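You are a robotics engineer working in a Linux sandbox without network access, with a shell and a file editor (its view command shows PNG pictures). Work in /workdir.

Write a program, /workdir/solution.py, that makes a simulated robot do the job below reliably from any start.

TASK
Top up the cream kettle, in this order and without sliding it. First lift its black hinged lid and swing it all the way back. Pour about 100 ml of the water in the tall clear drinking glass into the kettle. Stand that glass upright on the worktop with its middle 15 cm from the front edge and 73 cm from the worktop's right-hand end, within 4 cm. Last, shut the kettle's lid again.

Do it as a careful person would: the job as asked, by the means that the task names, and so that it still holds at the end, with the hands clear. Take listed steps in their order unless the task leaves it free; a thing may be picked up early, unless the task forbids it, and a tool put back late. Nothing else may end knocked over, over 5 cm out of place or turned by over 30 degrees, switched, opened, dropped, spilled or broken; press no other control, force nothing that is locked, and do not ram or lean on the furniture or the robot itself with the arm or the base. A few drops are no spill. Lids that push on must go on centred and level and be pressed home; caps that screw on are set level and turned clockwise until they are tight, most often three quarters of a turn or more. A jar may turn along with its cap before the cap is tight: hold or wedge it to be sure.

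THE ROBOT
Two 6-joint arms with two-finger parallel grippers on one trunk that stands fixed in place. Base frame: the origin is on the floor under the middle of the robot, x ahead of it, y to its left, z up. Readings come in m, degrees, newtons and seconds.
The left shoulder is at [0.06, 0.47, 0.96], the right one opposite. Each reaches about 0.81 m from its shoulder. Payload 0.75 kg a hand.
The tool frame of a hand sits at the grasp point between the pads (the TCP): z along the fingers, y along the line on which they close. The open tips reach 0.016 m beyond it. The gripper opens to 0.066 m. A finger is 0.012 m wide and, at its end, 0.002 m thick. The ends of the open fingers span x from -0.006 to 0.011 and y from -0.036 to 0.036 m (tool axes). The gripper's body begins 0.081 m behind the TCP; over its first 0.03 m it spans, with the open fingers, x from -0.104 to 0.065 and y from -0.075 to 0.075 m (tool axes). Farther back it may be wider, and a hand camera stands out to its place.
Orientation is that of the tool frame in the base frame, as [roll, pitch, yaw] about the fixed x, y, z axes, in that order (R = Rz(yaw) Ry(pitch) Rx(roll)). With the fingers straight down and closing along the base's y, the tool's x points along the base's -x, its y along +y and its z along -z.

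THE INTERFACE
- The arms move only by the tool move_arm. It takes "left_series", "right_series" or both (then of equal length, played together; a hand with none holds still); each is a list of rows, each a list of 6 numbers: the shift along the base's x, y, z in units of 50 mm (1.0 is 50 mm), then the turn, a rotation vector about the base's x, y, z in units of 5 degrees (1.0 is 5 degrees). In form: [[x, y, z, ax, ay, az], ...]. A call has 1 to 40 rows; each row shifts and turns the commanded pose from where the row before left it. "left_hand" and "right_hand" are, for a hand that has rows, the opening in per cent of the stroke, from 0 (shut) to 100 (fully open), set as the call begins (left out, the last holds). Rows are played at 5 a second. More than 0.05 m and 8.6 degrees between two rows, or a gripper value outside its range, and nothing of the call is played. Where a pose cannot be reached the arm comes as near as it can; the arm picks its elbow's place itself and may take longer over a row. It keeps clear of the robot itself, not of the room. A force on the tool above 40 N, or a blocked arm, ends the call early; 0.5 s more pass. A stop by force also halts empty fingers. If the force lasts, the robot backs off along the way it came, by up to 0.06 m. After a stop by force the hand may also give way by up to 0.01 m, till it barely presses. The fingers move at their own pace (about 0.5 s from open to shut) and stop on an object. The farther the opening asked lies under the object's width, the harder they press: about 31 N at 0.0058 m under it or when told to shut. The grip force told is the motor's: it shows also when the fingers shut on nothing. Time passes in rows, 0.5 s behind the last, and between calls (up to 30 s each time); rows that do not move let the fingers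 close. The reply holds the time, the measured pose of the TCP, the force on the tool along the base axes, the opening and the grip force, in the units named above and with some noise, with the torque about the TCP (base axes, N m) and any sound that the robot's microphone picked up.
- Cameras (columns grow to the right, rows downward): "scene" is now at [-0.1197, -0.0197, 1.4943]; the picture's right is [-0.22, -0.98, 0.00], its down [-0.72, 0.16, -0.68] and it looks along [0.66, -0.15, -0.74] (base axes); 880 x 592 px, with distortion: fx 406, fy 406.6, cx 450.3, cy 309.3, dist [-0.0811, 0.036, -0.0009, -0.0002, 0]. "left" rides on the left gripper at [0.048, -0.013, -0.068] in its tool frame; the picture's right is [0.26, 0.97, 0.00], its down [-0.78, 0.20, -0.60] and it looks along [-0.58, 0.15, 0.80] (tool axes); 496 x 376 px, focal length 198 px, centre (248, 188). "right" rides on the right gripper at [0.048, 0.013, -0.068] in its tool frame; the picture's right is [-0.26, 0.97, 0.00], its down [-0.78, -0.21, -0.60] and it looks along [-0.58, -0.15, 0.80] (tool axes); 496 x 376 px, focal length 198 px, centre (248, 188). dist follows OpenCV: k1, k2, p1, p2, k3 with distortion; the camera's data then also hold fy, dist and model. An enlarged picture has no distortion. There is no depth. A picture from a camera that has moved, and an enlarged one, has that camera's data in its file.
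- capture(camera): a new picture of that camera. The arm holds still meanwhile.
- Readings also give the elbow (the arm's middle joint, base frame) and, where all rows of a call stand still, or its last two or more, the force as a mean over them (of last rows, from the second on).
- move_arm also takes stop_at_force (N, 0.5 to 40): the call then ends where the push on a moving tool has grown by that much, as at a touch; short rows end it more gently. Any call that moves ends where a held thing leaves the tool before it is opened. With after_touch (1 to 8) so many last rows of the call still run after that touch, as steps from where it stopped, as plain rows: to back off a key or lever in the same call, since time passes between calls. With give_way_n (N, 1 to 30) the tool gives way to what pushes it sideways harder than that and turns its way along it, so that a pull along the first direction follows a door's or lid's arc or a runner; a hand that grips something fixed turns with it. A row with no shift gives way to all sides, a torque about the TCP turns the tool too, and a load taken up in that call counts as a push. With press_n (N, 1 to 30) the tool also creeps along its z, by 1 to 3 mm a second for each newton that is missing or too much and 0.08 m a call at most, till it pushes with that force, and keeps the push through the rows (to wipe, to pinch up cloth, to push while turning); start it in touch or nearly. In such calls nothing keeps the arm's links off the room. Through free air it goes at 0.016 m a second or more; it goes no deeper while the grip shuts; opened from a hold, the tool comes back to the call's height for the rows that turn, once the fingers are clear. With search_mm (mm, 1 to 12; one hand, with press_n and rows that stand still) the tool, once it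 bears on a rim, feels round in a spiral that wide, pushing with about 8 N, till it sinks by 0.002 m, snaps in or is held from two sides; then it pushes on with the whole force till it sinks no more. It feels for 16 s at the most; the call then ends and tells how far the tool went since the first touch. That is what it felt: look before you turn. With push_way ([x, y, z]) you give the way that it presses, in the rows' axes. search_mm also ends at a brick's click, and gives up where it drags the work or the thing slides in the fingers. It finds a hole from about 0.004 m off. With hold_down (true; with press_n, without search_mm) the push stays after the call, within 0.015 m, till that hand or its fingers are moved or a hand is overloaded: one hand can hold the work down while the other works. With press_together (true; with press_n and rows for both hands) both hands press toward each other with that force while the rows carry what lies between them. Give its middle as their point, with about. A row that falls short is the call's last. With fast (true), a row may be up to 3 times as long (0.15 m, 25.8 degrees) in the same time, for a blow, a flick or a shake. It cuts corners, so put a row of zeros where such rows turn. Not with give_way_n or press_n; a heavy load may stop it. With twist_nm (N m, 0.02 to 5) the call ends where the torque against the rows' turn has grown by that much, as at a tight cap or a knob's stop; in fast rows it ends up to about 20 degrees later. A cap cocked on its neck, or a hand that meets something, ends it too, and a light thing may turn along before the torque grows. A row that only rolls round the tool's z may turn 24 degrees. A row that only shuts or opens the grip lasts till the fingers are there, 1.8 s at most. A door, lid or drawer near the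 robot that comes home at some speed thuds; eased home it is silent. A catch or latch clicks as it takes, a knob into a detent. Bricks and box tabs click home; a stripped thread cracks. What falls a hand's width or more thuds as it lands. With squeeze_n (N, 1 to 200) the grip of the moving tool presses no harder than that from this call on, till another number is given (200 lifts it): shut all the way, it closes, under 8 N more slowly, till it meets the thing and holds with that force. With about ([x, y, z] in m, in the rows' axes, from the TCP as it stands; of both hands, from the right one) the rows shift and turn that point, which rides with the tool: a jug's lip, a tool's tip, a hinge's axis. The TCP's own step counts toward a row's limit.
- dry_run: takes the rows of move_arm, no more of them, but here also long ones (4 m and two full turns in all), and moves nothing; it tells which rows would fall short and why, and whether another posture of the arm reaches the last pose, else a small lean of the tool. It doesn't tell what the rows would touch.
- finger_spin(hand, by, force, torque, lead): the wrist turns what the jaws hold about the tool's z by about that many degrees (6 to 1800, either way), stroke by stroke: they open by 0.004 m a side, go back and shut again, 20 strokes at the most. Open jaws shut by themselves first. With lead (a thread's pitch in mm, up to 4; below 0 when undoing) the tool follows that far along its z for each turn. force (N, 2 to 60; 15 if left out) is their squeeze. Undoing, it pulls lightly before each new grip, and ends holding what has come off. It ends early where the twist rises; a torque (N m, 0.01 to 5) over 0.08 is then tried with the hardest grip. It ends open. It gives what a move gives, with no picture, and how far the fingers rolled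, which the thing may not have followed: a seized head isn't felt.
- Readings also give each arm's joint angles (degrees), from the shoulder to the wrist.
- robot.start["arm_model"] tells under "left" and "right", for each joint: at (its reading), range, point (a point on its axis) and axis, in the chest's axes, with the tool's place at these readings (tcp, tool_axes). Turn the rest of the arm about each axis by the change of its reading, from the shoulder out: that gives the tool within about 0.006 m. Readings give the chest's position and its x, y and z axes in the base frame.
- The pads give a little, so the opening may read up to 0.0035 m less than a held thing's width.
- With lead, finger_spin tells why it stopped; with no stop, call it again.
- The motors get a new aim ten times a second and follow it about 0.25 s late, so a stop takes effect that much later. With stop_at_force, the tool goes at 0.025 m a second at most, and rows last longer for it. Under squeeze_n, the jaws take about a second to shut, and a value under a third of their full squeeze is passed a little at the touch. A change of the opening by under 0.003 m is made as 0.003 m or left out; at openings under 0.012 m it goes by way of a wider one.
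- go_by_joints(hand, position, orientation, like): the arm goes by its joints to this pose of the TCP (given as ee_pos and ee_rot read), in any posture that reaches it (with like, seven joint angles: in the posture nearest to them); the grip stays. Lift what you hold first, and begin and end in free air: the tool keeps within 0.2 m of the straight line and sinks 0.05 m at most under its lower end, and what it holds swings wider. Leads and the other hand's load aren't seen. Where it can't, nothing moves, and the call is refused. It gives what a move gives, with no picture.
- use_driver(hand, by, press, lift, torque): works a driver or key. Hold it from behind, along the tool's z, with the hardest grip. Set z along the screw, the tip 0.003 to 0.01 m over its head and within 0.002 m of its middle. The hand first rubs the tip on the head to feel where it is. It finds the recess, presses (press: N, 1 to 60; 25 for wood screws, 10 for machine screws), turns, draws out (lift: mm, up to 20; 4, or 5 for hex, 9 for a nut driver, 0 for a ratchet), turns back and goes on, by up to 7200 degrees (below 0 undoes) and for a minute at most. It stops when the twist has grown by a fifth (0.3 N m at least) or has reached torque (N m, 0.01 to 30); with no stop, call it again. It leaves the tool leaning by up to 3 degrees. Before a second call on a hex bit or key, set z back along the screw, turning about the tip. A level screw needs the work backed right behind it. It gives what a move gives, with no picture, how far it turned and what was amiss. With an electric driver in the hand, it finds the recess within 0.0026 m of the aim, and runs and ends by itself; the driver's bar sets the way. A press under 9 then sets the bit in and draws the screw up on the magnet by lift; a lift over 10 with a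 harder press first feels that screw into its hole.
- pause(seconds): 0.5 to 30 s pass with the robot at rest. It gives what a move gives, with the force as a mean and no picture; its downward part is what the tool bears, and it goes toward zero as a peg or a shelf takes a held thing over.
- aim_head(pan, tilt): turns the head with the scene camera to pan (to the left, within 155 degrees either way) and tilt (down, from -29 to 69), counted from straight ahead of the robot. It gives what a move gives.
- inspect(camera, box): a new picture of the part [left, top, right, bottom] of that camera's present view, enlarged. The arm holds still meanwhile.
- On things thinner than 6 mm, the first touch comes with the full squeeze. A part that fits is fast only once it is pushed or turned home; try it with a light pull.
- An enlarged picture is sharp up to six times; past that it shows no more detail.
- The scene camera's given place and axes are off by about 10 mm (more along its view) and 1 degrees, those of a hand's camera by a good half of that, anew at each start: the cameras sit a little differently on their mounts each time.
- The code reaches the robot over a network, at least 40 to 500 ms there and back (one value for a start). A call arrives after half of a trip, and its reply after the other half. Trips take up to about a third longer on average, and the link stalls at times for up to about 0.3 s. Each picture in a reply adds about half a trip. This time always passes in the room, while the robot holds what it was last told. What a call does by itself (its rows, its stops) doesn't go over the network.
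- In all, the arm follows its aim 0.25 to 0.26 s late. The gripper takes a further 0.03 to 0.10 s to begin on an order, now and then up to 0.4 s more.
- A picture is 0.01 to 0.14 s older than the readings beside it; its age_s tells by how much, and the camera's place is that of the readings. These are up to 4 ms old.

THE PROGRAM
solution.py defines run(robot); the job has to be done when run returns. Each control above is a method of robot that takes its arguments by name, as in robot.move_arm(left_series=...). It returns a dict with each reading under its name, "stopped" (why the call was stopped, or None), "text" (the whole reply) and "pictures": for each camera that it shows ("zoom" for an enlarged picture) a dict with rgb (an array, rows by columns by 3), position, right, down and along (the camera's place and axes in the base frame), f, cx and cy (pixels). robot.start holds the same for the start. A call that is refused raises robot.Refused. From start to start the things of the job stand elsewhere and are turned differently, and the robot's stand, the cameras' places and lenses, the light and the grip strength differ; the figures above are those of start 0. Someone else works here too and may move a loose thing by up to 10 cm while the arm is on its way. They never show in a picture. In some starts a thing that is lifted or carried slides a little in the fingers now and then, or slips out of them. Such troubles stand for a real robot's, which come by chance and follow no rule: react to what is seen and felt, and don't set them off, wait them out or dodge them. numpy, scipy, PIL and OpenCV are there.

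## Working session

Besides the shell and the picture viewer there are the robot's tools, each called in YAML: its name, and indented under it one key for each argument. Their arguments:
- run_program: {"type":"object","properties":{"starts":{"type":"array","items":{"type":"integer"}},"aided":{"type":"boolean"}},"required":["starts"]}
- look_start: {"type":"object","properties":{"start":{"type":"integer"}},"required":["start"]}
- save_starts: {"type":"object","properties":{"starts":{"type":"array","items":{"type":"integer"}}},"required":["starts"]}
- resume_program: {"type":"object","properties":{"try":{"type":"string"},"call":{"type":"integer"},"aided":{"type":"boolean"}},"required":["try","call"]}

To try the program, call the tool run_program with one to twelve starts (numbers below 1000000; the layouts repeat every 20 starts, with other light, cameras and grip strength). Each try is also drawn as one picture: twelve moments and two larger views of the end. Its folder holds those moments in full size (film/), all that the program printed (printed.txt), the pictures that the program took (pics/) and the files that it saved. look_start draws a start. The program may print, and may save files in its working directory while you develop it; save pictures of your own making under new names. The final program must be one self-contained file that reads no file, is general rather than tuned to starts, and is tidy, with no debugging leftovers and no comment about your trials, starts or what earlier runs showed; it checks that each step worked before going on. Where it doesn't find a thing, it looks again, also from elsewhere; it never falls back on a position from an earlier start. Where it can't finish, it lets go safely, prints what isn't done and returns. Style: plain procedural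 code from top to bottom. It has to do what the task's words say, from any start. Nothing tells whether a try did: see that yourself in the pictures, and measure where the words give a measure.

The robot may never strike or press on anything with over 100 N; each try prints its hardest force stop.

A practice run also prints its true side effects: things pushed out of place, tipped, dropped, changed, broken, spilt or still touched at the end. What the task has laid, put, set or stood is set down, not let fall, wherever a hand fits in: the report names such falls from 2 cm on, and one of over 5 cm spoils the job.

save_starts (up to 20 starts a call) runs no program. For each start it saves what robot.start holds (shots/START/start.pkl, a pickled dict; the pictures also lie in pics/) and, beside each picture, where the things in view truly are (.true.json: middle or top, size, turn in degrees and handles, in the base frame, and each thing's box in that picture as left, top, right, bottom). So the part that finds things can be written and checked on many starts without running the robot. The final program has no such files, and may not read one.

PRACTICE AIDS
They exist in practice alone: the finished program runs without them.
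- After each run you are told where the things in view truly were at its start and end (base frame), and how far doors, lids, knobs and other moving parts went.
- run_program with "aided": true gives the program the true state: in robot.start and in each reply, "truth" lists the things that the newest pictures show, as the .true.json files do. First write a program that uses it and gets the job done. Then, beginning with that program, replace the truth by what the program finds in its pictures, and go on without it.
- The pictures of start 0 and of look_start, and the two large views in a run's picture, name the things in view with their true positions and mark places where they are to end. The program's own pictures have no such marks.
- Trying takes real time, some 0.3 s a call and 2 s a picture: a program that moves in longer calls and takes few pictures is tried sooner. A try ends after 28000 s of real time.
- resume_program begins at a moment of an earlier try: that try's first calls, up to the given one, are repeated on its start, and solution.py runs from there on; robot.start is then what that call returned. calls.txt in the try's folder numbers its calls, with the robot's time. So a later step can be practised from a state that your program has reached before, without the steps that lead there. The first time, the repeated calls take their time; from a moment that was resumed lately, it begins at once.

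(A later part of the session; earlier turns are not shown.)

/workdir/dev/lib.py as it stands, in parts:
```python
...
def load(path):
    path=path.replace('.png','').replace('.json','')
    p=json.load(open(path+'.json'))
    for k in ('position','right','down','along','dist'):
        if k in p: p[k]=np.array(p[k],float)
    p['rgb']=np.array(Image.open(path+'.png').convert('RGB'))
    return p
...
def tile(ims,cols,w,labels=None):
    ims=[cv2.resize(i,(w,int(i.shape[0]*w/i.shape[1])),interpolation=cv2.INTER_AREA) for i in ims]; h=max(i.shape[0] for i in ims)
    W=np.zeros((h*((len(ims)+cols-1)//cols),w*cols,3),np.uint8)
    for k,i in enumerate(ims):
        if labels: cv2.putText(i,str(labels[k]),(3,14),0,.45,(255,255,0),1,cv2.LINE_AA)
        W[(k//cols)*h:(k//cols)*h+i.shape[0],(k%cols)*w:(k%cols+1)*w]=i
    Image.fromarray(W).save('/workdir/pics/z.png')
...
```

```bash
cd /workdir && cat src/a_head.py && cat src/f_job.py
```

```text
"""Tops up the kettle from the tall glass, stands the glass at its place and shuts the lid.

The program looks round, does the one step that is due, and looks round again, so each step is
checked before the next begins and is done anew if it did not work. Things are found by fitting
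their outlines to the head camera's pictures; the hand cameras then make good the arms' errors.
The amount of water is set by the glass's tilt and measured by its level once it stands again.
Where one grip cannot bring the glass all the way, it is stood down and taken with another.

Lengths are in metres and angles in degrees. A pose is a place p and a matrix of axes R.
"room" holds what is known about the things, "bot" the robot and what is known about it.
"""
import cv2
import numpy as np
from scipy.optimize import least_squares
from scipy.spatial.transform import Rotation

X, Y, Z = np.eye(3)
HANDS = ("left", "right")
OTHER = {"left": "right", "right": "left"}

# The job
POUR_ML = 100.0
ENOUGH_ML = 85.0
GOAL_FROM_EDGE = 0.15
GOAL_FROM_END = 0.73
WORKTOP_Z = 0.91
PATIENCE = 7  # steps that may break off before the job is given up

# The kettle, in its own frame: origin under its axis, x toward the handle
RIM_Z = 0.196
MOUTH_R = 0.055
HINGE = np.array([0.0625, 0.0, 0.199])
KNOB = np.array([-0.012, 0.0, 0.2195])
LID_OPEN = 82.0

# The glass
GLASS_H = 0.15
GLASS_R = 0.0315
RIM_R = 0.031
BORE_R = 0.0287
FLOOR_H = 0.013
GRIP_HEIGHT = 0.09
GRIP_PITCH = 20.0
LIFT = 0.03
STREAM_THROW = 0.012
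POUR_LAG = 1.0  # degrees of tilt that the water needs to get over the lip

# The arms
SHOULDER = {"left": np.array([0.06, 0.47, 0.96]), "right": np.array([0.06, -0.47, 0.96])}
INWARD = {"left": -1, "right": 1}
UPPER_ARM, FOREARM, WRIST_TO_TCP, ARM_BEND = 0.3059, 0.300, 0.1998, 11.25
FOREARM_R = 0.04
JOINT_LOW = np.array([-175, -104, 2, -175, -105, -175])
JOINT_HIGH = np.array([175, 70, 178, 175, 126, 175])
JOINT_PLAY = np.array([0.14, 0.8, 0.38, 0.15, 0.2, 0.12])  # degrees by which friction holds a joint back
SHOULDER_SAG = 4.0  # degrees for each metre that the wrist is held out

# A grip on the glass: the hand, whether its wrist is bent inward (1) or outward (-1), and the
# wrist's posture. The joints' limits allow no change of grip while the glass is held.
GRIPS = [(hand, way, posture) for hand in HANDS for way in (1, -1) for posture in (0, 1)]
RELAY_COST = 6.0

DICE = np.random.default_rng(0)


class Trouble(Exception):
    """A step cannot be finished."""


# ---------------------------------------------------------------- geometry

def unit(v):
    v = np.asarray(v, float)
    return v / (np.linalg.norm(v, axis=-1, keepdims=True) + 1e-12)


def rotation(vector):
    """Rotation matrices for rotation vectors in degrees."""
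    vector = np.radians(np.asarray(vector, float))
    return Rotation.from_rotvec(vector.reshape(-1, 3)).as_matrix().reshape(vector.shape + (3,))


def turn(axis, degrees):
    return rotation(np.asarray(degrees, float)[..., None] * axis)


def flip(R):
    return np.swapaxes(R, -1, -2)


def turn_between(A, B):
    """The rotation vectors, in degrees, that take the axes A to the axes B."""
    D = B @ flip(A)
    return np.degrees(Rotation.from_matrix(D.reshape(-1, 3, 3)).as_rotvec()).reshape(D.shape[:-1])


def swing_between(a, b):
    """The shortest rotation vector, in degrees, that takes the direction a to the direction b."""
    return unit(np.cross(a, b)) * np.degrees(np.arccos(np.clip(a @ b, -1, 1)))


def apply(R, v):
    return (R @ np.asarray(v, float)[..., None])[..., 0]


def grid(*axes):
    return np.stack(np.meshgrid(*axes, indexing="ij"), -1).reshape(-1, len(axes))


def bearing(v):
    return np.degrees(np.arctan2(v[..., 1], v[..., 0]))


def tool_axes(azimuth, pitch):
    """Fingers pointing to the azimuth and down by the pitch, with the hand camera on top."""
    return turn(Z, azimuth) @ turn(Y, 90 + np.asarray(pitch)) @ turn(Z, 180)


# ---------------------------------------------------------------- arm model

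def arm_pose(hand, q):
    side, q = INWARD[hand], q.T
    swing = turn(Z, side * q[0])
    fore = swing @ turn(Y, q[1] + q[2])
    R = fore @ turn(Z, side * q[3]) @ turn(Y, q[4]) @ turn(Z, side * q[5])
    elbow = SHOULDER[hand] + swing @ turn(Y, q[1] + ARM_BEND) @ Z * UPPER_ARM
    return elbow + fore[..., 2] * FOREARM + R[..., 2] * WRIST_TO_TCP, R


def reach_to_spare(hand, p, R):
    return UPPER_ARM + FOREARM - np.linalg.norm(p - R[..., 2] * WRIST_TO_TCP - SHOULDER[hand], axis=-1)


def arm_joints(hand, p, R):
    """Joint angles for both wrist postures, the elbow, the wrist and the reach to spare."""
    side, spare = INWARD[hand], reach_to_spare(hand, p, R)
    wrist = p - R[..., 2] * WRIST_TO_TCP
    w = wrist - SHOULDER[hand]
    d = UPPER_ARM + FOREARM - np.clip(spare, 1e-4, 0.55)
    swing = bearing(w)
    lean = np.degrees(np.arctan2(np.hypot(w[..., 0], w[..., 1]), w[..., 2])
                      - np.arccos((UPPER_ARM ** 2 + d ** 2 - FOREARM ** 2) / (2 * UPPER_ARM * d)))
    crook = np.degrees(np.arccos((d ** 2 - UPPER_ARM ** 2 - FOREARM ** 2) / (2 * UPPER_ARM * FOREARM)))
    upper = turn(Z, swing) @ turn(Y, lean)
    W = flip(upper @ turn(Y, crook)) @ R
    bend = np.degrees(np.arccos(np.clip(W[..., 2, 2], -1, 1)))
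    q = [np.stack([side * swing, lean - ARM_BEND, crook + ARM_BEND, side * bearing(s * W[..., 2]), s * bend,
                   side * bearing(s * W[..., 2, :] * [-1, 1, 1])], -1) for s in (1, -1)]
    return np.array(q), SHOULDER[hand] + upper[..., 2] * UPPER_ARM, wrist, spare


def displaced(hand, posture, p, R, error):
    """The poses with an error added: degrees for each joint, then a shift and a turn of the whole."""
    p, R = arm_pose(hand, arm_joints(hand, p, R)[0][posture] + error[:6])
    return p + error[6:9], rotation(error[9:]) @ R


def ease(hand, p, R):
    """For paths p[..., step, 3] and both wrist postures: the least margin, in degrees or
    millimetres, to a joint's limit, to the straight wrist and to the reach at which the joints'
    friction begins to read as a hard push. A path that cannot be played gets minus infinity."""
    q, _, _, spare = arm_joints(hand, p, R)
    q = np.degrees(np.unwrap(np.radians(q), axis=-2))
    margin = np.minimum(np.minimum(q - JOINT_LOW, JOINT_HIGH - q).min(-1), 1.5 * (np.abs(q[..., 4]) - 10))
    return np.where((margin > 2) & (spare > 0.012), np.minimum(margin, 800 * (spare - 0.02)), -np.inf).min(-1)


def strain(hand, p, R):
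    """What such paths lose for coming near that reach at all."""
    return 300 * np.maximum(0.07 - reach_to_spare(hand, p, R).min(-1), 0)


def hand_balls(opening):
    """Balls (x, y, z, radius) in the tool frame that fill the gripper."""
    finger = [(-.001, .001, .013, .003), (.007, .001, .013, .003), (-.003, .003, 0, .004), (.009, .003, 0, .004),
              (-.006, .005, -.015, .005), (.012, .005, -.015, .005), (-.011, .008, -.03, .007),
              (.017, .008, -.03, .007), (-.016, .012, -.05, .011), (.024, .012, -.05, .011),
              (-.012, .012, -.07, .013), (.02, .012, -.07, .013)]
    balls = [(x, s * (opening / 2 + y), z, r) for s in (1, -1) for x, y, z, r in finger]
    balls += [(x, y, -.096, .019) for x in (-.018, .018) for y in (-.06, -.03, 0, .03, .06)]
    balls += [(-.087, 0, -.116, .031), (-.05, 0, -.125, .022), (.052, 0, -.072, .022),
              (0, 0, -.145, .04), (0, 0, -.2, .045)]
    return np.array(balls)


def loaded_balls(hold):
    """The same for a gripper with the glass in it; hold is the glass's pose in the tool frame."""
    glass = [(0, 0, z, GLASS_R) for z in (0.035, 0.06, 0.09, 0.115)]
    glass += [(*(turn(Z, a) @ X * 0.026)[:2], z, 0.007) for a in range(0, 360, 45) for z in (0.006, 0.144)]
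    glass = np.array(glass)
    glass[:, :3] = hold[0] + glass[:, :3] @ hold[1].T
    return np.vstack([hand_balls(2 * GLASS_R), glass])


def arm_balls(hand, p, R, balls):
    """Middles and radii of the balls that fill the hand and the forearm at these poses."""
    _, elbow, wrist, _ = arm_joints(hand, p, R)
    part = np.array([[0.2], [0.4], [0.6], [0.8]])
    fore = wrist[..., None, :] * (1 - part) + elbow[..., None, :] * part
    middles = np.concatenate([p[..., None, :] + balls[:, :3] @ flip(R), fore], -2)
    return middles.astype(np.float32), np.r_[balls[:, 3], [FOREARM_R] * 4]


# ---------------------------------------------------------------- room model

def to_corner(a, b):
    return np.hypot(np.maximum(a, 0), np.maximum(b, 0)) + np.minimum(np.maximum(a, b), 0)


def to_segment(P, a, b):
    d = np.subtract(b, a)
    t = np.clip((P - a) @ d / (d @ d), 0, 1)
    return np.linalg.norm(P - a - t[..., None] * d, axis=-1)


def to_body(P):
    """Distance from points in the kettle's frame to its body, spout, handle and switch."""
    d = to_corner(np.hypot(P[..., 0], P[..., 1]) - (0.082 - 0.112 * P[..., 2]), P[..., 2] - RIM_Z)
    for a, b, r in (([-.05, 0, .18], [-.074, 0, .188], .011), ([.06, 0, .177], [.113, 0, .179], .012),
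                    ([.123, 0, .168], [.127, 0, .05], .013), ([.04, -.07, .022], [.055, -.1, .022], .018)):
        d = np.minimum(d, to_segment(P, a, b) - r)
    return d


def to_lid(P, angle, with_knob=True):
    cos, sin = np.cos(np.radians(angle)), np.sin(np.radians(angle))
    x, y, z = P[..., 0] - HINGE[0], P[..., 1], P[..., 2] - HINGE[2]
    u, v = x * cos - z * sin + HINGE[0], x * sin + z * cos
    out = np.hypot(u, y)
    dome = 0.009 - 0.006 * np.minimum(out / 0.059, 1) ** 2
    d = to_corner(np.maximum(out - 0.059, -0.038 - u), np.maximum(-0.003 - v, v - dome))
    if with_knob:
        d = np.minimum(d, np.sqrt((u - KNOB[0]) ** 2 + y ** 2 + (v - 0.02) ** 2) - 0.012)
    return d


def to_room(room, P):
    """Distance to the standing glass, the worktop, the crockery at its back and the wall cabinet."""
    back, up = P[..., 0] - room["edge"], P[..., 2] - WORKTOP_Z
    d = np.minimum(to_corner(0.33 - back, up - 0.11), to_corner(0.45 - back, up - 0.3))
    d = np.minimum(d, np.minimum(up + 0.012, to_corner(0.34 - back, 0.48 - up)))
    if room["glass"] is not None:
        off = P - room["glass"]
        d = np.minimum(d, to_corner(np.hypot(off[..., 0], off[..., 1]) - GLASS_R, off[..., 2] - GLASS_H))
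    return d


def in_kettle(room, P):
    return (P - room["kettle"]) @ turn(Z, room["yaw"])


def gaps(room, hand, p, R, balls, others=()):
    """The arm's least distance to everything known, in millimetres, at each pose."""
    P, r = arm_balls(hand, p, R, balls)
    K = in_kettle(room, P)
    d = np.minimum(np.minimum(to_body(K), to_lid(K, room["lid"])), to_room(room, P))
    for middle, radius in others:
        d = np.minimum(d, np.linalg.norm(P - middle, axis=-1) - radius)
    return 1000 * (d - r).min(-1)


# ---------------------------------------------------------------- the steps of the job

HEAD_POSES = ((-10, 38), (-25, 45), (10, 45), (-15, 28))


def calibrate_hand(bot, hand):
    """Finds how the hand camera is mounted, turning the hand till its fingers show against a light ground."""
    mounts = [hand_mount(hand, bot["robot"].start["pictures"][hand])]
    while mounts[-1][2] < 0.85 and len(mounts) < 4:
        here, R = pose(bot, hand)
        follow(bot, hand, here + Z * 0.01, turn(Z, 25 * INWARD[hand]) @ R)
        mounts.append(hand_mount(hand, call(bot, "capture", camera=hand)["pictures"][hand]))
    dbg('mount', hand, [((m[0] - nominal_mount(hand)[0]).round(4), round(float(m[2]), 2)) for m in mounts])
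    return max(mounts, key=lambda mount: mount[2])


def survey(bot, room):
    """Calibrates the head camera and finds the worktop's corner."""
    cams = [aim_head(bot, *aim) for aim in ((15, 56), (-25, 56), HEAD_POSES[0])]
    bot["head"] = head_mount_error(cams)
    bot["view"] = remounted(cams[2], bot["head"])
    corner = worktop_corner(remounted(cams[1], bot["head"]))
    for aim in HEAD_POSES:
        corner = corner or worktop_corner(aim_head(bot, aim[0] - 10, aim[1] + 15))
    if not corner:
        raise Trouble("the worktop's corner was not found")
    dbg('corner', corner, 'head', bot['head'])
    room.update(edge=corner[0], end=corner[1], eye=bot["view"]["position"])


def views(bot):
    """A new picture, and then more from other head poses for as long as they are asked for."""
    yield head_picture(bot)
    for aim in HEAD_POSES[::-1]:
        yield aim_head(bot, *aim)


def find_kettle(bot, room):
    bot["heard"] = ""
    for view in views(bot):
        for top in likely_places(view, room, jug_shape, RIM_Z, 0.005, 2):
            zoom = head_zoom(bot, top - Z * 0.05, 0.18)
            x, shown = kettle_in_zoom(zoom, top)
            dbg('kettle', x, shown, pic=(zoom, kettle_shape, x))
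            if shown > 0.55:
                room.update(kettle=np.r_[x[:2], WORKTOP_Z], yaw=x[3], lid=min(round(x[6]), LID_OPEN))
                return
    raise Trouble("the kettle was not found")


def find_glass(bot, room):
    for view in views(bot):
        for rim in likely_places(view, room, rim_shape, GLASS_H, 0.002, 3):
            zoom = head_zoom(bot, rim - Z * 0.06, 0.1)
            x, rim_shown = rim_in_zoom(zoom, np.r_[rim, 0, 0, 0, 0], 0.006, 0.5)
            x, water_shown = water_in_zoom(zoom, x, 0.5, (0.02, GLASS_H - FLOOR_H))
            dbg('glass', x, rim_shown, water_shown, volume_at(x[6]), pic=(zoom, glass_shape, x))
            if rim_shown > 0.5 and water_shown > 0.4:
                foot = np.r_[x[:2], WORKTOP_Z]
                room.update(glass=foot, stood=foot, depth=x[6])
                return
    raise Trouble("the glass was not found")


def kettle_placing(room):
    return np.r_[room["kettle"] + Z * RIM_Z, room["yaw"], 0, 0, room["lid"]]


def check_kettle(bot, room, hand):
    """Makes sure that the kettle still stands where it was, and that its lid has not fallen."""
    expected = kettle_placing(room)
    zoom = without_arms(head_zoom(bot, expected[:3] - Z * 0.05, 0.18), balls_of(bot, hand))
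    x, borne_out = fit(zoom, kettle_shape, expected, expected, [0.005] * 3 + [3, 0.4, 0.4, 3], (0.006, 0.003, 0.002))
    dbg('kettle check', x - expected, share(borne_out), share(borne_out[-42:]), pic=({**zoom, 'rgb': zoom['rgb'] * np.where(zoom['mask'][..., None], [1, .5, .5], 1)}, kettle_shape, x))
    shown, moved = np.nanmean(np.r_[borne_out, 1, 1, 1]), np.linalg.norm((x - expected)[:2])
    if shown < 0.33 or moved > 0.008 or "click" in bot["heard"]:
        raise Trouble("the kettle is not as it was")


def arm_error(hand, posture, looks, expected):
    """What has to be added to the arm's read poses so that all its looks show the kettle where it is.
    A look holds the tool's read place and axes, and the kettle's placing as it was seen."""
    p, R, seen, axes = (np.array(part) for part in zip(*[(*look, axes_of(look[2])) for look in looks]))
    spread = np.repeat([0.8, 2.5, 0.005, 0.7], 3)

    def misses(error):
        true_p, true_R = displaced(hand, posture, p, R, error)
        turned = true_R @ flip(R)
        return np.r_[error / spread / 2, (true_p + apply(turned, seen[:, :3] - p) - expected[:3]).ravel() / 0.001,
< truncated lines 351-362 >
...R[0]), posture, 100)
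    check_kettle(bot, room, hand)
    for k in range(0, len(p), 4):
        if k:
            follow(bot, hand, *displaced(hand, posture, p[k - 3:k + 1], R[k - 3:k + 1], -error), 0.012, 4.0)
        cam = hand_picture(bot, hand)
        seen, shown = kettle_from_hand(cam, expected, seen)
        if shown > 0.6:
            looks.append((*pose(bot, hand), seen))
            error = arm_error(hand, posture, looks, expected)
        dbg('knob look', hand, 45 - 3.75 * k, shown, offset_of(bot, hand, seen, expected)[0], turn_between(np.eye(3), offset_of(bot, hand, seen, expected)[1]), joints(bot, hand), pic=(cam, kettle_shape, seen))
    if shown <= 0.6:
        raise Trouble("the kettle is not where it was")
    dbg('arm error', error, [((displaced(hand, posture, l[0], l[1], error)[0] + displaced(hand, posture, l[0], l[1], error)[1] @ l[1].T @ (l[2][:3] - l[0]) - expected[:3]) * 1000).round(1) for l in looks])
    return error


def open_lid(bot, room):
    """Lifts the lid by its knob and swings it back, in short steps that each make up for the last.
    The arc takes on the lid's true radius and bears lightly on the hinge, so as not to lift the kettle.
    The hand stops just short of the lid's stop, onto which the lid then sinks."""
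    hand, option, posture = choose_hand(room, plan_opening)
    error = rehearse_swing(bot, room, hand, option, posture)
    angles = np.r_[0, 2.5, 5, 9, np.linspace(15, LID_OPEN - 1.5, 10)]
    p, R = displaced(hand, posture, *knob_path(room, option, angles), -error)
    settle(bot, hand, p[0], R[0], (2, 1, 2.5))
    set_grip(bot, hand, 0)
    dbg('knob grip', width(bot, hand), (pose(bot, hand)[0] - p[0]) @ R[0] * 1000, option)
    if not 0.017 < width(bot, hand) < 0.03:
        raise Trouble("the lid's knob was missed")
    p = p + R @ ((pose(bot, hand)[0] - p[0]) @ R[0])
    outward = turn(Y, angles) @ unit(KNOB - HINGE) @ turn(Z, room["yaw"]).T
    for k in range(1, len(p)):
        follow(bot, hand, p[k], R[k], 0.005, 3.0)
        if angles[k] > 20:
            p = p + outward * ((pose(bot, hand)[0] - p[k]) @ outward[k] - 0.0004)
    set_grip(bot, hand, 100)
    room["lid"] = LID_OPEN
    here, R = pose(bot, hand)
    follow(bot, hand, here - R[:, 2] * 0.06 + R[:, 0] * 0.025, R)
    fold(bot, room, hand)


def shut_lid(bot, room):
    """Tips the lid forward with the fingertips, which cannot drag the kettle, till it sinks shut."""
    hand, option, posture = choose_hand(room, plan_shutting)
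    p, R = sweep_path(room, option)
    travel(bot, room, hand, (p[0], R[0]), posture, 0)
    check_kettle(bot, room, hand)
    follow(bot, hand, p, R, 0.007)
    room["lid"] = 0
    dbg('shut', hand, option, bot['heard'])
    fold(bot, room, hand)


def azimuth_at(room, grip, foot):
    score, azimuth = (part[grip[2], 0] for part in side_access(room, *grip[:2], foot[None]))
    if not np.isfinite(score):
        raise Trouble("the glass's place is out of reach")
    return azimuth


def take_glass(bot, room, grip):
    """Lines the open fingers up with the standing glass, grips it and lifts it."""
    hand, foot = grip[0], room["glass"]
    azimuth = azimuth_at(room, grip, foot)
    p, R = side_path(foot, azimuth)
    travel(bot, room, hand, (p[0], R[0]), grip[2], 100)
    expected = np.r_[foot + Z * GLASS_H, 0, 0, 0, room["depth"]]
    seen = expected
    for k, span, lean, least in ((1, 0.033, 4, 0.85), (1, 0.009, 1, 0.5), (2, 0.009, 1, 0.5)):
        cam = hand_picture(bot, hand)
        seen, borne_out = glass_from_hand(cam, np.r_[seen[:6], expected[6]], span, lean)
        off, turned = offset_of(bot, hand, seen, expected)
        dbg('glass look', hand, rings_shown(borne_out), off, turn_between(np.eye(3), turned), seen[6], pic=(cam, glass_shape, seen))
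        if rings_shown(borne_out) < least:
            raise Trouble("the glass is not where it was")
        settle(bot, hand, p[k] + off, turned @ R[k], (3, 1, 3), 4 if k == 1 else 2)
    dbg('at glass', (pose(bot, hand)[0] - p[2] - off) @ R[2], bot['now'][hand + '_ft_force'])
    set_grip(bot, hand, 0)
    dbg('glass grip', width(bot, hand), bot['now'][hand + '_grasp_force'])
    if not holds_glass(bot, hand):
        raise Trouble("the glass was missed")
    here, R = pose(bot, hand)
    bot.update(grip=grip, seen=side_hold(), hold=side_hold())
    check_hold(bot)
    bot["hold"] = R.T @ (foot - here), R.T @ turn(Z, azimuth)
    look_at_held_glass(bot, standing=True)
    room["glass"] = None
    follow(bot, hand, here + Z * LIFT, R, 0.008)


def holds_glass(bot, hand):
    return 0.05 < width(bot, hand) < 0.0645


def glass_pose(bot, key="hold"):
    """The held glass's foot and axes. "hold" is how it lies in the tool frame once the head camera
    has made good the arm's error, "seen" how the hand's own camera sees it there."""
    p, R = pose(bot, bot["grip"][0])
    return p + R @ bot[key][0], R @ bot[key][1]


def move_hold(bot, key, old, new):
    """Moves the glass in the tool frame as from one placing to another."""
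    (p, R), (foot, axes) = pose(bot, bot["grip"][0]), glass_pose(bot, key)
    swing = rotation(swing_between(axes_of(old)[:, 2], axes_of(new)[:, 2]))
    bot[key] = R.T @ (new[:3] + swing @ (foot - old[:3]) - p), R.T @ swing @ axes


def check_hold(bot):
    """Looks at the glass with the hand's camera and allows for a slide in the fingers.
    Returns True if it has slid far since the last look."""
    hand, (foot, axes) = bot["grip"][0], bot["seen"]
    if not holds_glass(bot, hand):
        raise Trouble("the glass slipped out")
    cam = with_pose(call(bot, "capture", camera=hand)["pictures"][hand], *bot["mount"][hand][:2])
    bot["seen"] = glass_in_fingers(cam, foot, axes)
    bot["hold"] = bot["hold"][0] + bot["seen"][0] - foot, bot["seen"][1] @ axes.T @ bot["hold"][1]
    dbg('in fingers', hand, (bot['seen'][0] - foot) * 1000, width(bot, hand))
    return np.linalg.norm(bot["seen"][0] - foot) > 0.015


def look_at_held_glass(bot, standing=False):
    """Measures with the head camera where the upright glass is. Its distance follows from its height
    while it stands, and from the place of its axis if it has slid far unnoticed."""
    hand, (foot, axes) = bot["grip"][0], glass_pose(bot)
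    expected = np.r_[foot + axes[:, 2] * GLASS_H, 0, swing_between(Z, axes[:, 2])[:2], 0]
    zoom = without_arms(head_zoom(bot, expected[:3] - Z * 0.04, 0.115), balls_of(bot, hand))
    far_off = (Z, ["hold"]) if standing else (X + Y, ["hold", "seen"])
    for span, least, known, keys in ((0.025, 0.55, Z * standing, ["hold"]), (0.06, 0.7, *far_off)):
        x, shown = rim_in_zoom(zoom, expected, span, 0.1 if standing else 2)
        sight = x[:3] - zoom["position"]
        x[:3] += sight * ((expected - x)[:3] @ (known * sight)) / (sight @ (known * sight) + 1e-9)
        dbg('held', hand, span, (x - expected)[:3] * 1000, (x - expected)[4:6], shown, pic=(zoom, rim_shape, x))
        if shown > least:
            for key in keys:
                move_hold(bot, key, expected, x)
            return


def carry(bot, room, end):
    """Takes the glass to where this tool pose has it. The hold is checked now and then while the glass
    is low over the worktop, and before and after each stretch on which it is not."""
    hand, (foot, axes) = bot["grip"][0], bot["hold"]
    p, R = plan_route(room, hand, posture_of(bot, hand), pose(bot, hand), end, loaded_balls(bot["hold"]),
                      balls_of(bot, OTHER[hand]), foot)
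    feet, axes = p + R @ foot, R @ axes
    low = (feet[:, 2] < WORKTOP_Z + 0.07) & (feet[:, 0] > room["edge"] - GLASS_R)
    legs = np.cumsum(np.linalg.norm(np.diff(p, axis=0), axis=1) * low[1:]) // 0.12 + np.cumsum(low[1:] != low[:-1])
    dbg('carry', (feet - [room['edge'], 0, WORKTOP_Z])[::8].round(2).tolist(), np.unique(legs, return_counts=True)[1])
    for leg in np.unique(legs):
        k = np.flatnonzero(legs == leg) + 1
        follow(bot, hand, *carrying(bot["hold"], feet[k], axes[k]), 0.02)
        if check_hold(bot):
            raise Trouble("the glass has slid in the fingers")
    look_at_held_glass(bot)


def set_down(bot, room):
    """Lowers the glass till the worktop stops it, where that was expected or else twice running, and lets go."""
    hand = bot["grip"][0]
    for again in range(10):
        here, R = pose(bot, hand)
        play(bot, hand, here - Z * 0.019, R, 0.003, 2.0, stop_at_force=7)
        sunk, foot = here[2] - pose(bot, hand)[0][2], glass_pose(bot)[0]
        dbg('down', sunk, foot[2] - WORKTOP_Z, bot['now'][hand + '_ft_force'])
        if abs(foot[2] - WORKTOP_Z) < 0.005 or (again and sunk < 0.003):
            room["glass"] = np.r_[foot[:2], WORKTOP_Z]
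            let_go(bot, hand)
            return
    raise Trouble("the glass did not meet the worktop")


def put_glass(bot, room, foot):
    """Stands the glass on the worktop, lets go and takes the hand away. A stop on the way down does
    not break this off, since set_down feels for the worktop from wherever the hand has got to."""
    hand = bot["grip"][0]
    axes = turn(Z, azimuth_at(room, bot["grip"], foot))
    carry(bot, room, carrying(bot["hold"], foot + Z * LIFT, axes))
    play(bot, hand, *carrying(bot["hold"], foot + Z * 0.02, axes), 0.008, 4.0)
    look_at_held_glass(bot)
    play(bot, hand, *carrying(bot["hold"], foot + Z * 0.005, axes), 0.004, 2.0, stop_at_force=22)
    dbg('near', pose(bot, hand)[0] - carrying(bot["hold"], foot, axes)[0], bot['now'][hand + '_ft_force'])
    set_down(bot, room)
    fold(bot, room, hand)


def let_go(bot, hand):
    """Opens the hand and draws it straight back."""
    set_grip(bot, hand, 100)
    bot["grip"] = None
    here, R = pose(bot, hand)
    follow(bot, hand, here - turn(Z, bearing(R[:, 2]))[:, 0] * 0.06 + Z * 0.01, R, 0.01)


def poured(room):
    return room["full"] - volume_at(room["depth"])


def pour(bot, room):
    """Tilts the glass over the kettle till only so much can stay in it, and rights it again.
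    After a pour that fell short, it aims for somewhat more."""
    hand = bot["grip"][0]
    option = plan_pour(room, bot["grip"], bot["hold"])[1]
    if option is None:
        raise Trouble("the kettle cannot be reached with the glass")
    dbg('pour plan', 0, option)
    carry(bot, room, [part[0] for part in pour_path(room, bot["hold"], option, [0])])
    check_kettle(bot, room, hand)
    tilt = tilt_that_leaves(room["full"] - POUR_ML - (POUR_ML - poured(room)) * room["pours"] / 2) + POUR_LAG
    brim = min(tilt_that_leaves(volume_at(room["depth"])), tilt) - 6
    try:
        follow(bot, hand, *pour_path(room, bot["hold"], option, np.linspace(0, brim, 20)), 0.02, 5.0)
        if check_hold(bot):
            raise Trouble("the glass has slid in the fingers")
        follow(bot, hand, *pour_path(room, bot["hold"], option, np.linspace(brim, tilt, 8)), 0.004, 1.0)
        dbg('pouring', tilt, pic=(head_zoom(bot, room['kettle'] + Z * .2, .18), None, None))
        call(bot, "pause", seconds=2.0)
        dbg('tilt', tilt, 'reached', np.degrees(np.arccos(glass_pose(bot)[1][2, 2])), bot['heard'])
        room.update(pours=room["pours"] + 1, depth=depth_of(room["full"] - POUR_ML))
    finally:
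        left = np.linspace(1, 0, 24)
        p, R = pour_path(room, bot["hold"], option, left * np.degrees(np.arccos(glass_pose(bot)[1][2, 2])))
        follow(bot, hand, (p + left[:, None] * (pose(bot, hand)[0] - p[0]))[1:], R[1:], 0.02, 5.0)
    check_hold(bot)


def next_step(bot, room):
    """Looks round and does what is due. Returns True once nothing is left to do."""
    find_kettle(bot, room)
    find_glass(bot, room)
    room.setdefault("full", volume_at(room["depth"]))
    to_pour = poured(room) < ENOUGH_ML and room["pours"] < 3
    dbg('STEP poured', poured(room), 'lid', room['lid'], 'to goal', room['glass'] - goal_of(room))
    if to_pour and not room["lid"]:
        open_lid(bot, room)
    elif to_pour and room["lid"] < LID_OPEN - 4:
        shut_lid(bot, room)
    elif to_pour or np.linalg.norm(room["glass"] - goal_of(room)) > 0.02:
        grip, foot = plan_carry(room, to_pour)
        place = plan_carry(room, False, grip)[1] if foot is None else foot
        take_glass(bot, room, grip)
        if foot is None:
            pour(bot, room)
        put_glass(bot, room, place)
    elif room["lid"]:
        shut_lid(bot, room)
    else:
        return True


def nearest_place(bot, room):
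    """Where the held glass can soonest be stood."""
    (hand, way, posture), feet = bot["grip"], np.vstack([free_places(room)[0], room["stood"]])
    access = side_access(room, hand, way, feet)[0][posture]
    return feet[(0.003 * access - np.linalg.norm((feet - glass_pose(bot)[0])[:, :2], axis=1)).argmax()]


def clear_hands(bot, room):
    """After a step that broke off: stands a held glass down, as a last resort right where it is,
    and takes both hands out of the way."""
    if bot["grip"] and holds_glass(bot, bot["grip"][0]):
        check_hold(bot)
        foot = nearest_place(bot, room)
        if room["troubles"] > PATIENCE and np.linalg.norm((glass_pose(bot)[0] - foot)[:2]) < 0.03:
            set_down(bot, room)
        else:
            put_glass(bot, room, foot)
    for hand in HANDS:
        if not is_folded(bot, hand):
            let_go(bot, hand)
            dbg('recover', pic=(head_picture(bot), None, None))
            here, R = pose(bot, hand)
            follow(bot, hand, here + Z * np.clip(WORKTOP_Z + 0.26 - here[2], 0.01, 0.16), R, 0.02)
            fold(bot, room, hand)


def left_undone(room):
    if "full" not in room:
        return "nothing was done"
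    placed = room["glass"] is not None and np.linalg.norm(room["glass"] - goal_of(room)) < 0.035
    faults = ((poured(room) < ENOUGH_ML, f"only {max(poured(room), 0):.0f} ml are poured"),
              (not placed, "the glass is not at its place"), (room["lid"], "the lid is not shut"))
    return "; ".join(text for wrong, text in faults if wrong)


def run(robot):
    bot = {"robot": robot, "now": robot.start, "heard": "", "head": np.zeros(6), "grip": None,
           "play": {hand: np.zeros(6) for hand in HANDS}}
    room = {"lid": 0.0, "glass": None, "pours": 0, "troubles": 0}
    for steps_left in range(20, -1, -1):
        try:
            if "mount" not in bot:
                survey(bot, room)
                bot["mount"] = {hand: calibrate_hand(bot, hand) for hand in HANDS}
            if "kettle" in room:
                clear_hands(bot, room)
            if not steps_left or room["troubles"] > PATIENCE or next_step(bot, room):
                break
        except Trouble as trouble:
            dbg('TROUBLE', trouble, pic=(head_picture(bot), None, None))
            print(f"Trying again: {trouble}.")
            room["troubles"] += 1
            if room["troubles"] > PATIENCE + 3:
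                break
    print(f"Not finished: {left_undone(room)}." if left_undone(room) else f"Done: {poured(room):.0f} ml poured.")
```

```bash
cd /workdir && ls shots | head -3; ls shots/0 shots/0/pics 2>/dev/null; python3 - <<'E'
import json,glob
f=sorted(glob.glob('shots/0/pics/*scene*.true.json'))
print(f)
d=json.load(open(f[0]))
print(json.dumps(d)[:2500])
E
ls runs/046_start350/film runs/046_start350/pics | head -120; cat dev/lib.py
```

```text
0
1
10
shots/0:
pics
start.pkl

shots/0/pics:
000_left.json
000_left.png
000_left.true.json
000_right.json
000_right.png
000_right.true.json
000_scene.json
000_scene.png
000_scene.true.json
['shots/0/pics/000_scene.true.json']
{"time_s": 0.0, "things": [{"name": "kettle lid", "centre": [0.438, -0.089, 1.109], "handles": [[0.432, -0.104, 1.132]], "moves": "turns", "axis": [-0.93, 0.38, 0.0], "pivot": [0.46, -0.035, 1.109], "now": -0.0, "shut_open": [0.0, 82.0], "box": [370, 197, 442, 242]}, {"name": "tall glass", "centre": [0.45, -0.25, 0.985], "size": [0.064, 0.062, 0.15], "yaw": -62.0, "tilt": 0, "foot_top_z": [0.91, 1.06], "box": [478, 215, 517, 296]}, {"name": "kettle", "centre": [0.449, -0.063, 1.008], "size": [0.219, 0.156, 0.196], "yaw": 68.0, "tilt": 0, "foot_top_z": [0.91, 1.106], "handles": [[0.484, 0.024, 1.023]], "box": [336, 208, 461, 333]}, {"name": "deep worktop", "top": [0.67, 0.12, 0.91], "size": [1.36, 0.7], "yaw": -90.0}, {"name": "dirty teaspoon", "centre": [0.6, 0.34, 0.917], "size": [0.14, 0.029, 0.014], "yaw": -78.0, "tilt": 0, "foot_top_z": [0.91, 0.924], "handles": [[0.596, 0.359, 0.917]], "box": [168, 268, 236, 293]}]}
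runs/046_start350/film:
00_0s.png
01_7s.png
02_29s.png
03_52s.png
04_78s.png
05_97s.png
06_124s.png
07_154s.png
08_183s.png
09_221s.png
10_261s.png
11_286s.png

runs/046_start350/pics:
000_left.json
000_left.png
000_right.json
000_right.png
000_scene.json
000_scene.png
002_scene.json
002_scene.png
004_scene.json
004_scene.png
006_scene.json
006_scene.png
007_scene.json
007_scene.png
008_zoom.json
008_zoom.png
009_scene.json
009_scene.png
010_zoom.json
010_zoom.png
016_zoom.json
016_zoom.png
017_right.json
017_right.png
020_right.json
020_right.png
023_right.json
023_right.png
026_right.json
026_right.png
054_scene.json
054_scene.png
055_zoom.json
055_zoom.png
056_scene.json
056_scene.png
057_zoom.json
057_zoom.png
063_right.json
063_right.png
065_right.json
065_right.png
068_right.json
068_right.png
072_right.json
072_right.png
073_zoom.json
073_zoom.png
077_right.json
077_right.png
079_right.json
079_right.png
082_right.json
082_right.png
083_zoom.json
083_zoom.png
084_zoom.json
084_zoom.png
086_right.json
086_right.png
093_right.json
093_right.png
095_right.json
095_right.png
098_right.json
098_right.png
100_right.json
100_right.png
101_zoom.json
101_zoom.png
103_zoom.json
103_zoom.png
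111_scene.json
111_scene.png
112_zoom.json
112_zoom.png
113_scene.json
113_scene.png
114_zoom.json
114_zoom.png
119_left.json
119_left.png
121_left.json
121_left.png
127_left.json
127_left.png
131_left.json
131_left.png
132_zoom.json
132_zoom.png
136_left.json
136_left.png
138_left.json
138_left.png
141_left.json
141_left.png
143_left.json
143_left.png
145_left.json
145_left.png
146_zoom.json
146_zoom.png
148_zoom.json
148_zoom.png
155_scene.json
import sys,json,time,glob,os,pickle
from PIL import Image
for _f in sorted(glob.glob('/workdir/src/[a-e]_*.py')): exec(compile(open(_f).read(),_f,'exec'))
np.set_printoptions(suppress=True,precision=4,linewidth=200)
def load(path):
    path=path.replace('.png','').replace('.json','')
    p=json.load(open(path+'.json'))
    for k in ('position','right','down','along','dist'):
        if k in p: p[k]=np.array(p[k],float)
    p['rgb']=np.array(Image.open(path+'.png').convert('RGB'))
    return p
def show(cam,shape,x,ok=None,im=None,crop=None,size=1.3):
    if im is None: im=np.clip(255*(cam['rgb']/255)**0.7,0,255).astype(np.uint8)
    P,uv,n,shows,line=outline(cam,shape,x)
    for k,a in enumerate(uv):
        if not shows[k] or not np.all(np.abs(a)<5000): continue
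        c=(255,255,0) if ok is None else (0,0,255) if np.isnan(ok[k]) else (0,255,0) if ok[k] else (255,0,0)
        cv2.circle(im,tuple(np.round(a*16).astype(int)),int(size*16),c,-1,cv2.LINE_AA,4)
    if crop:
        c=(uv.min(0)+uv.max(0))/2; h=(uv.max(0)-uv.min(0)).max()*crop/2
        im=cv2.warpAffine(im,np.array([[200/h,0,200-c[0]*200/h],[0,200/h,200-c[1]*200/h]]),(400,400))
    return im
def tile(ims,cols,w,labels=None):
    ims=[cv2.resize(i,(w,int(i.shape[0]*w/i.shape[1])),interpolation=cv2.INTER_AREA) for i in ims]; h=max(i.shape[0] for i in ims)
    W=np.zeros((h*((len(ims)+cols-1)//cols),w*cols,3),np.uint8)
    for k,i in enumerate(ims):
        if labels: cv2.putText(i,str(labels[k]),(3,14),0,.45,(255,255,0),1,cv2.LINE_AA)
        W[(k//cols)*h:(k//cols)*h+i.shape[0],(k%cols)*w:(k%cols+1)*w]=i
    Image.fromarray(W).save('/workdir/pics/z.png')
def room_of(T):
    g=lambda n:[t for t in T if t['name']==n][0]
    top=g('deep worktop')['top']
    return dict(kettle=np.r_[g('kettle lid')['centre'][:2],.91]-.004*turn(Z,g('kettle')['yaw'])[:,0],yaw=g('kettle')['yaw'],glass=np.r_[g('tall glass')['centre'][:2],.91],edge=top[0]-.38,end=top[1]-.7,lid=0,troubles=0)
def true_room(s): return room_of(json.load(open(f'/workdir/shots/{s%20}/pics/000_scene.true.json'))['things'])
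def dbg(*a,pic=None): print('   ',*[round(float(v),2) if isinstance(v,(float,np.floating)) else v for v in a])
```

View /workdir/runs/046_start350/film.png

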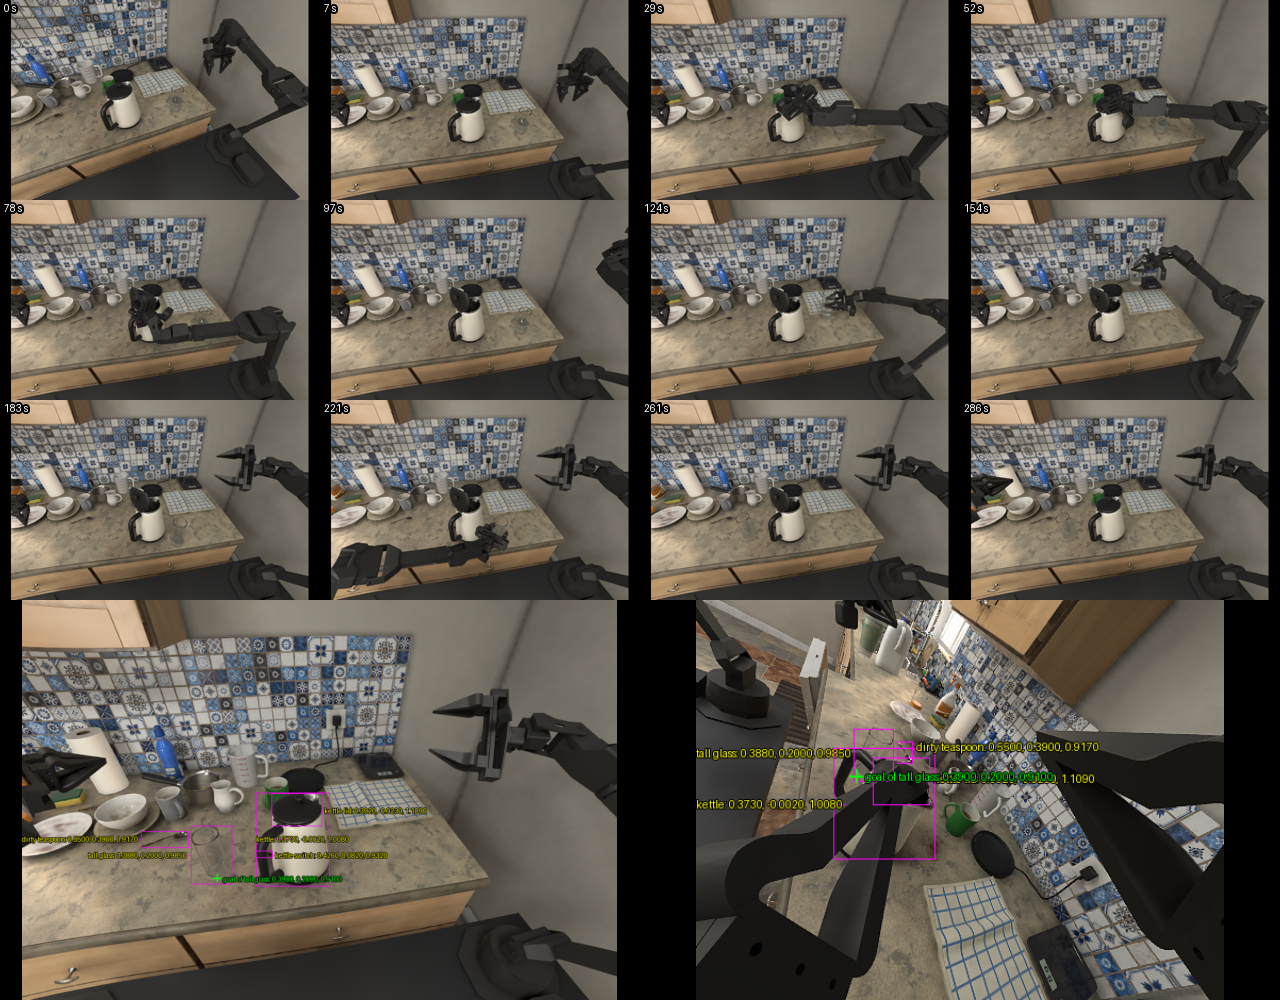

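```bash
cd /workdir && cat > dev/w170.py <<'E'
exec(open('/workdir/dev/lib.py').read())
ims=[];lab=[]
for s in range(342,354):
    f=sorted(glob.glob(f'runs/046_start{s}/film/*.png'))[-1]
    im=np.array(Image.open(f).convert('RGB'))
    ims.append(im);lab.append(s)
tile(ims,4,480,lab)
E
python3 dev/w170.py; cat src/d_find.py | sed -n 1,400p | grep -n "def " ; grep -n "def volume_at" -A32 src/*.py
```

```text
5:def remounted(cam, error):
11:def top_view(cam, xs, ys, channels=(0, 1, 2)):
16:def worktop_corner(cam):
32:def head_mount_error(cams):
47:    def misses(error, slack):
63:def likely_places(cam, room, shape, height, step, count):
76:def kettle_in_zoom(cam, top):
91:def around(cam, place, span, step, distances):
99:def without_arms(cam, balls):
114:def rim_in_zoom(cam, expected, span, lean):
123:def water_in_zoom(cam, x, lean, depths):
134:def rings_shown(borne_out):
138:def glass_from_hand(cam, expected, span, lean):
159:def rim_evidence(cam, middles, axes):
171:def glass_in_fingers(cam, foot, axes):
177:    def placed(states):
180:    def scores(states, opening):
187:    def refined(state, opening):
204:def nominal_mount(hand):
213:def hand_mount(hand, picture):
225:def from_hand(hand, picture, mount):
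239:def kettle_from_hand(cam, expected, last):
src/b_plan.py:259:def volume_at(depth):
src/b_plan.py-260-    """Millilitres in the upright glass when the water lies this far below the rim."""
src/b_plan.py-261-    return 1e6 * np.pi * BORE_R ** 2 * (GLASS_H - FLOOR_H - depth)
src/b_plan.py-262-
src/b_plan.py-263-
src/b_plan.py-264-def depth_of(millilitres):
src/b_plan.py-265-    return GLASS_H - FLOOR_H - millilitres / (1e6 * np.pi * BORE_R ** 2)
```

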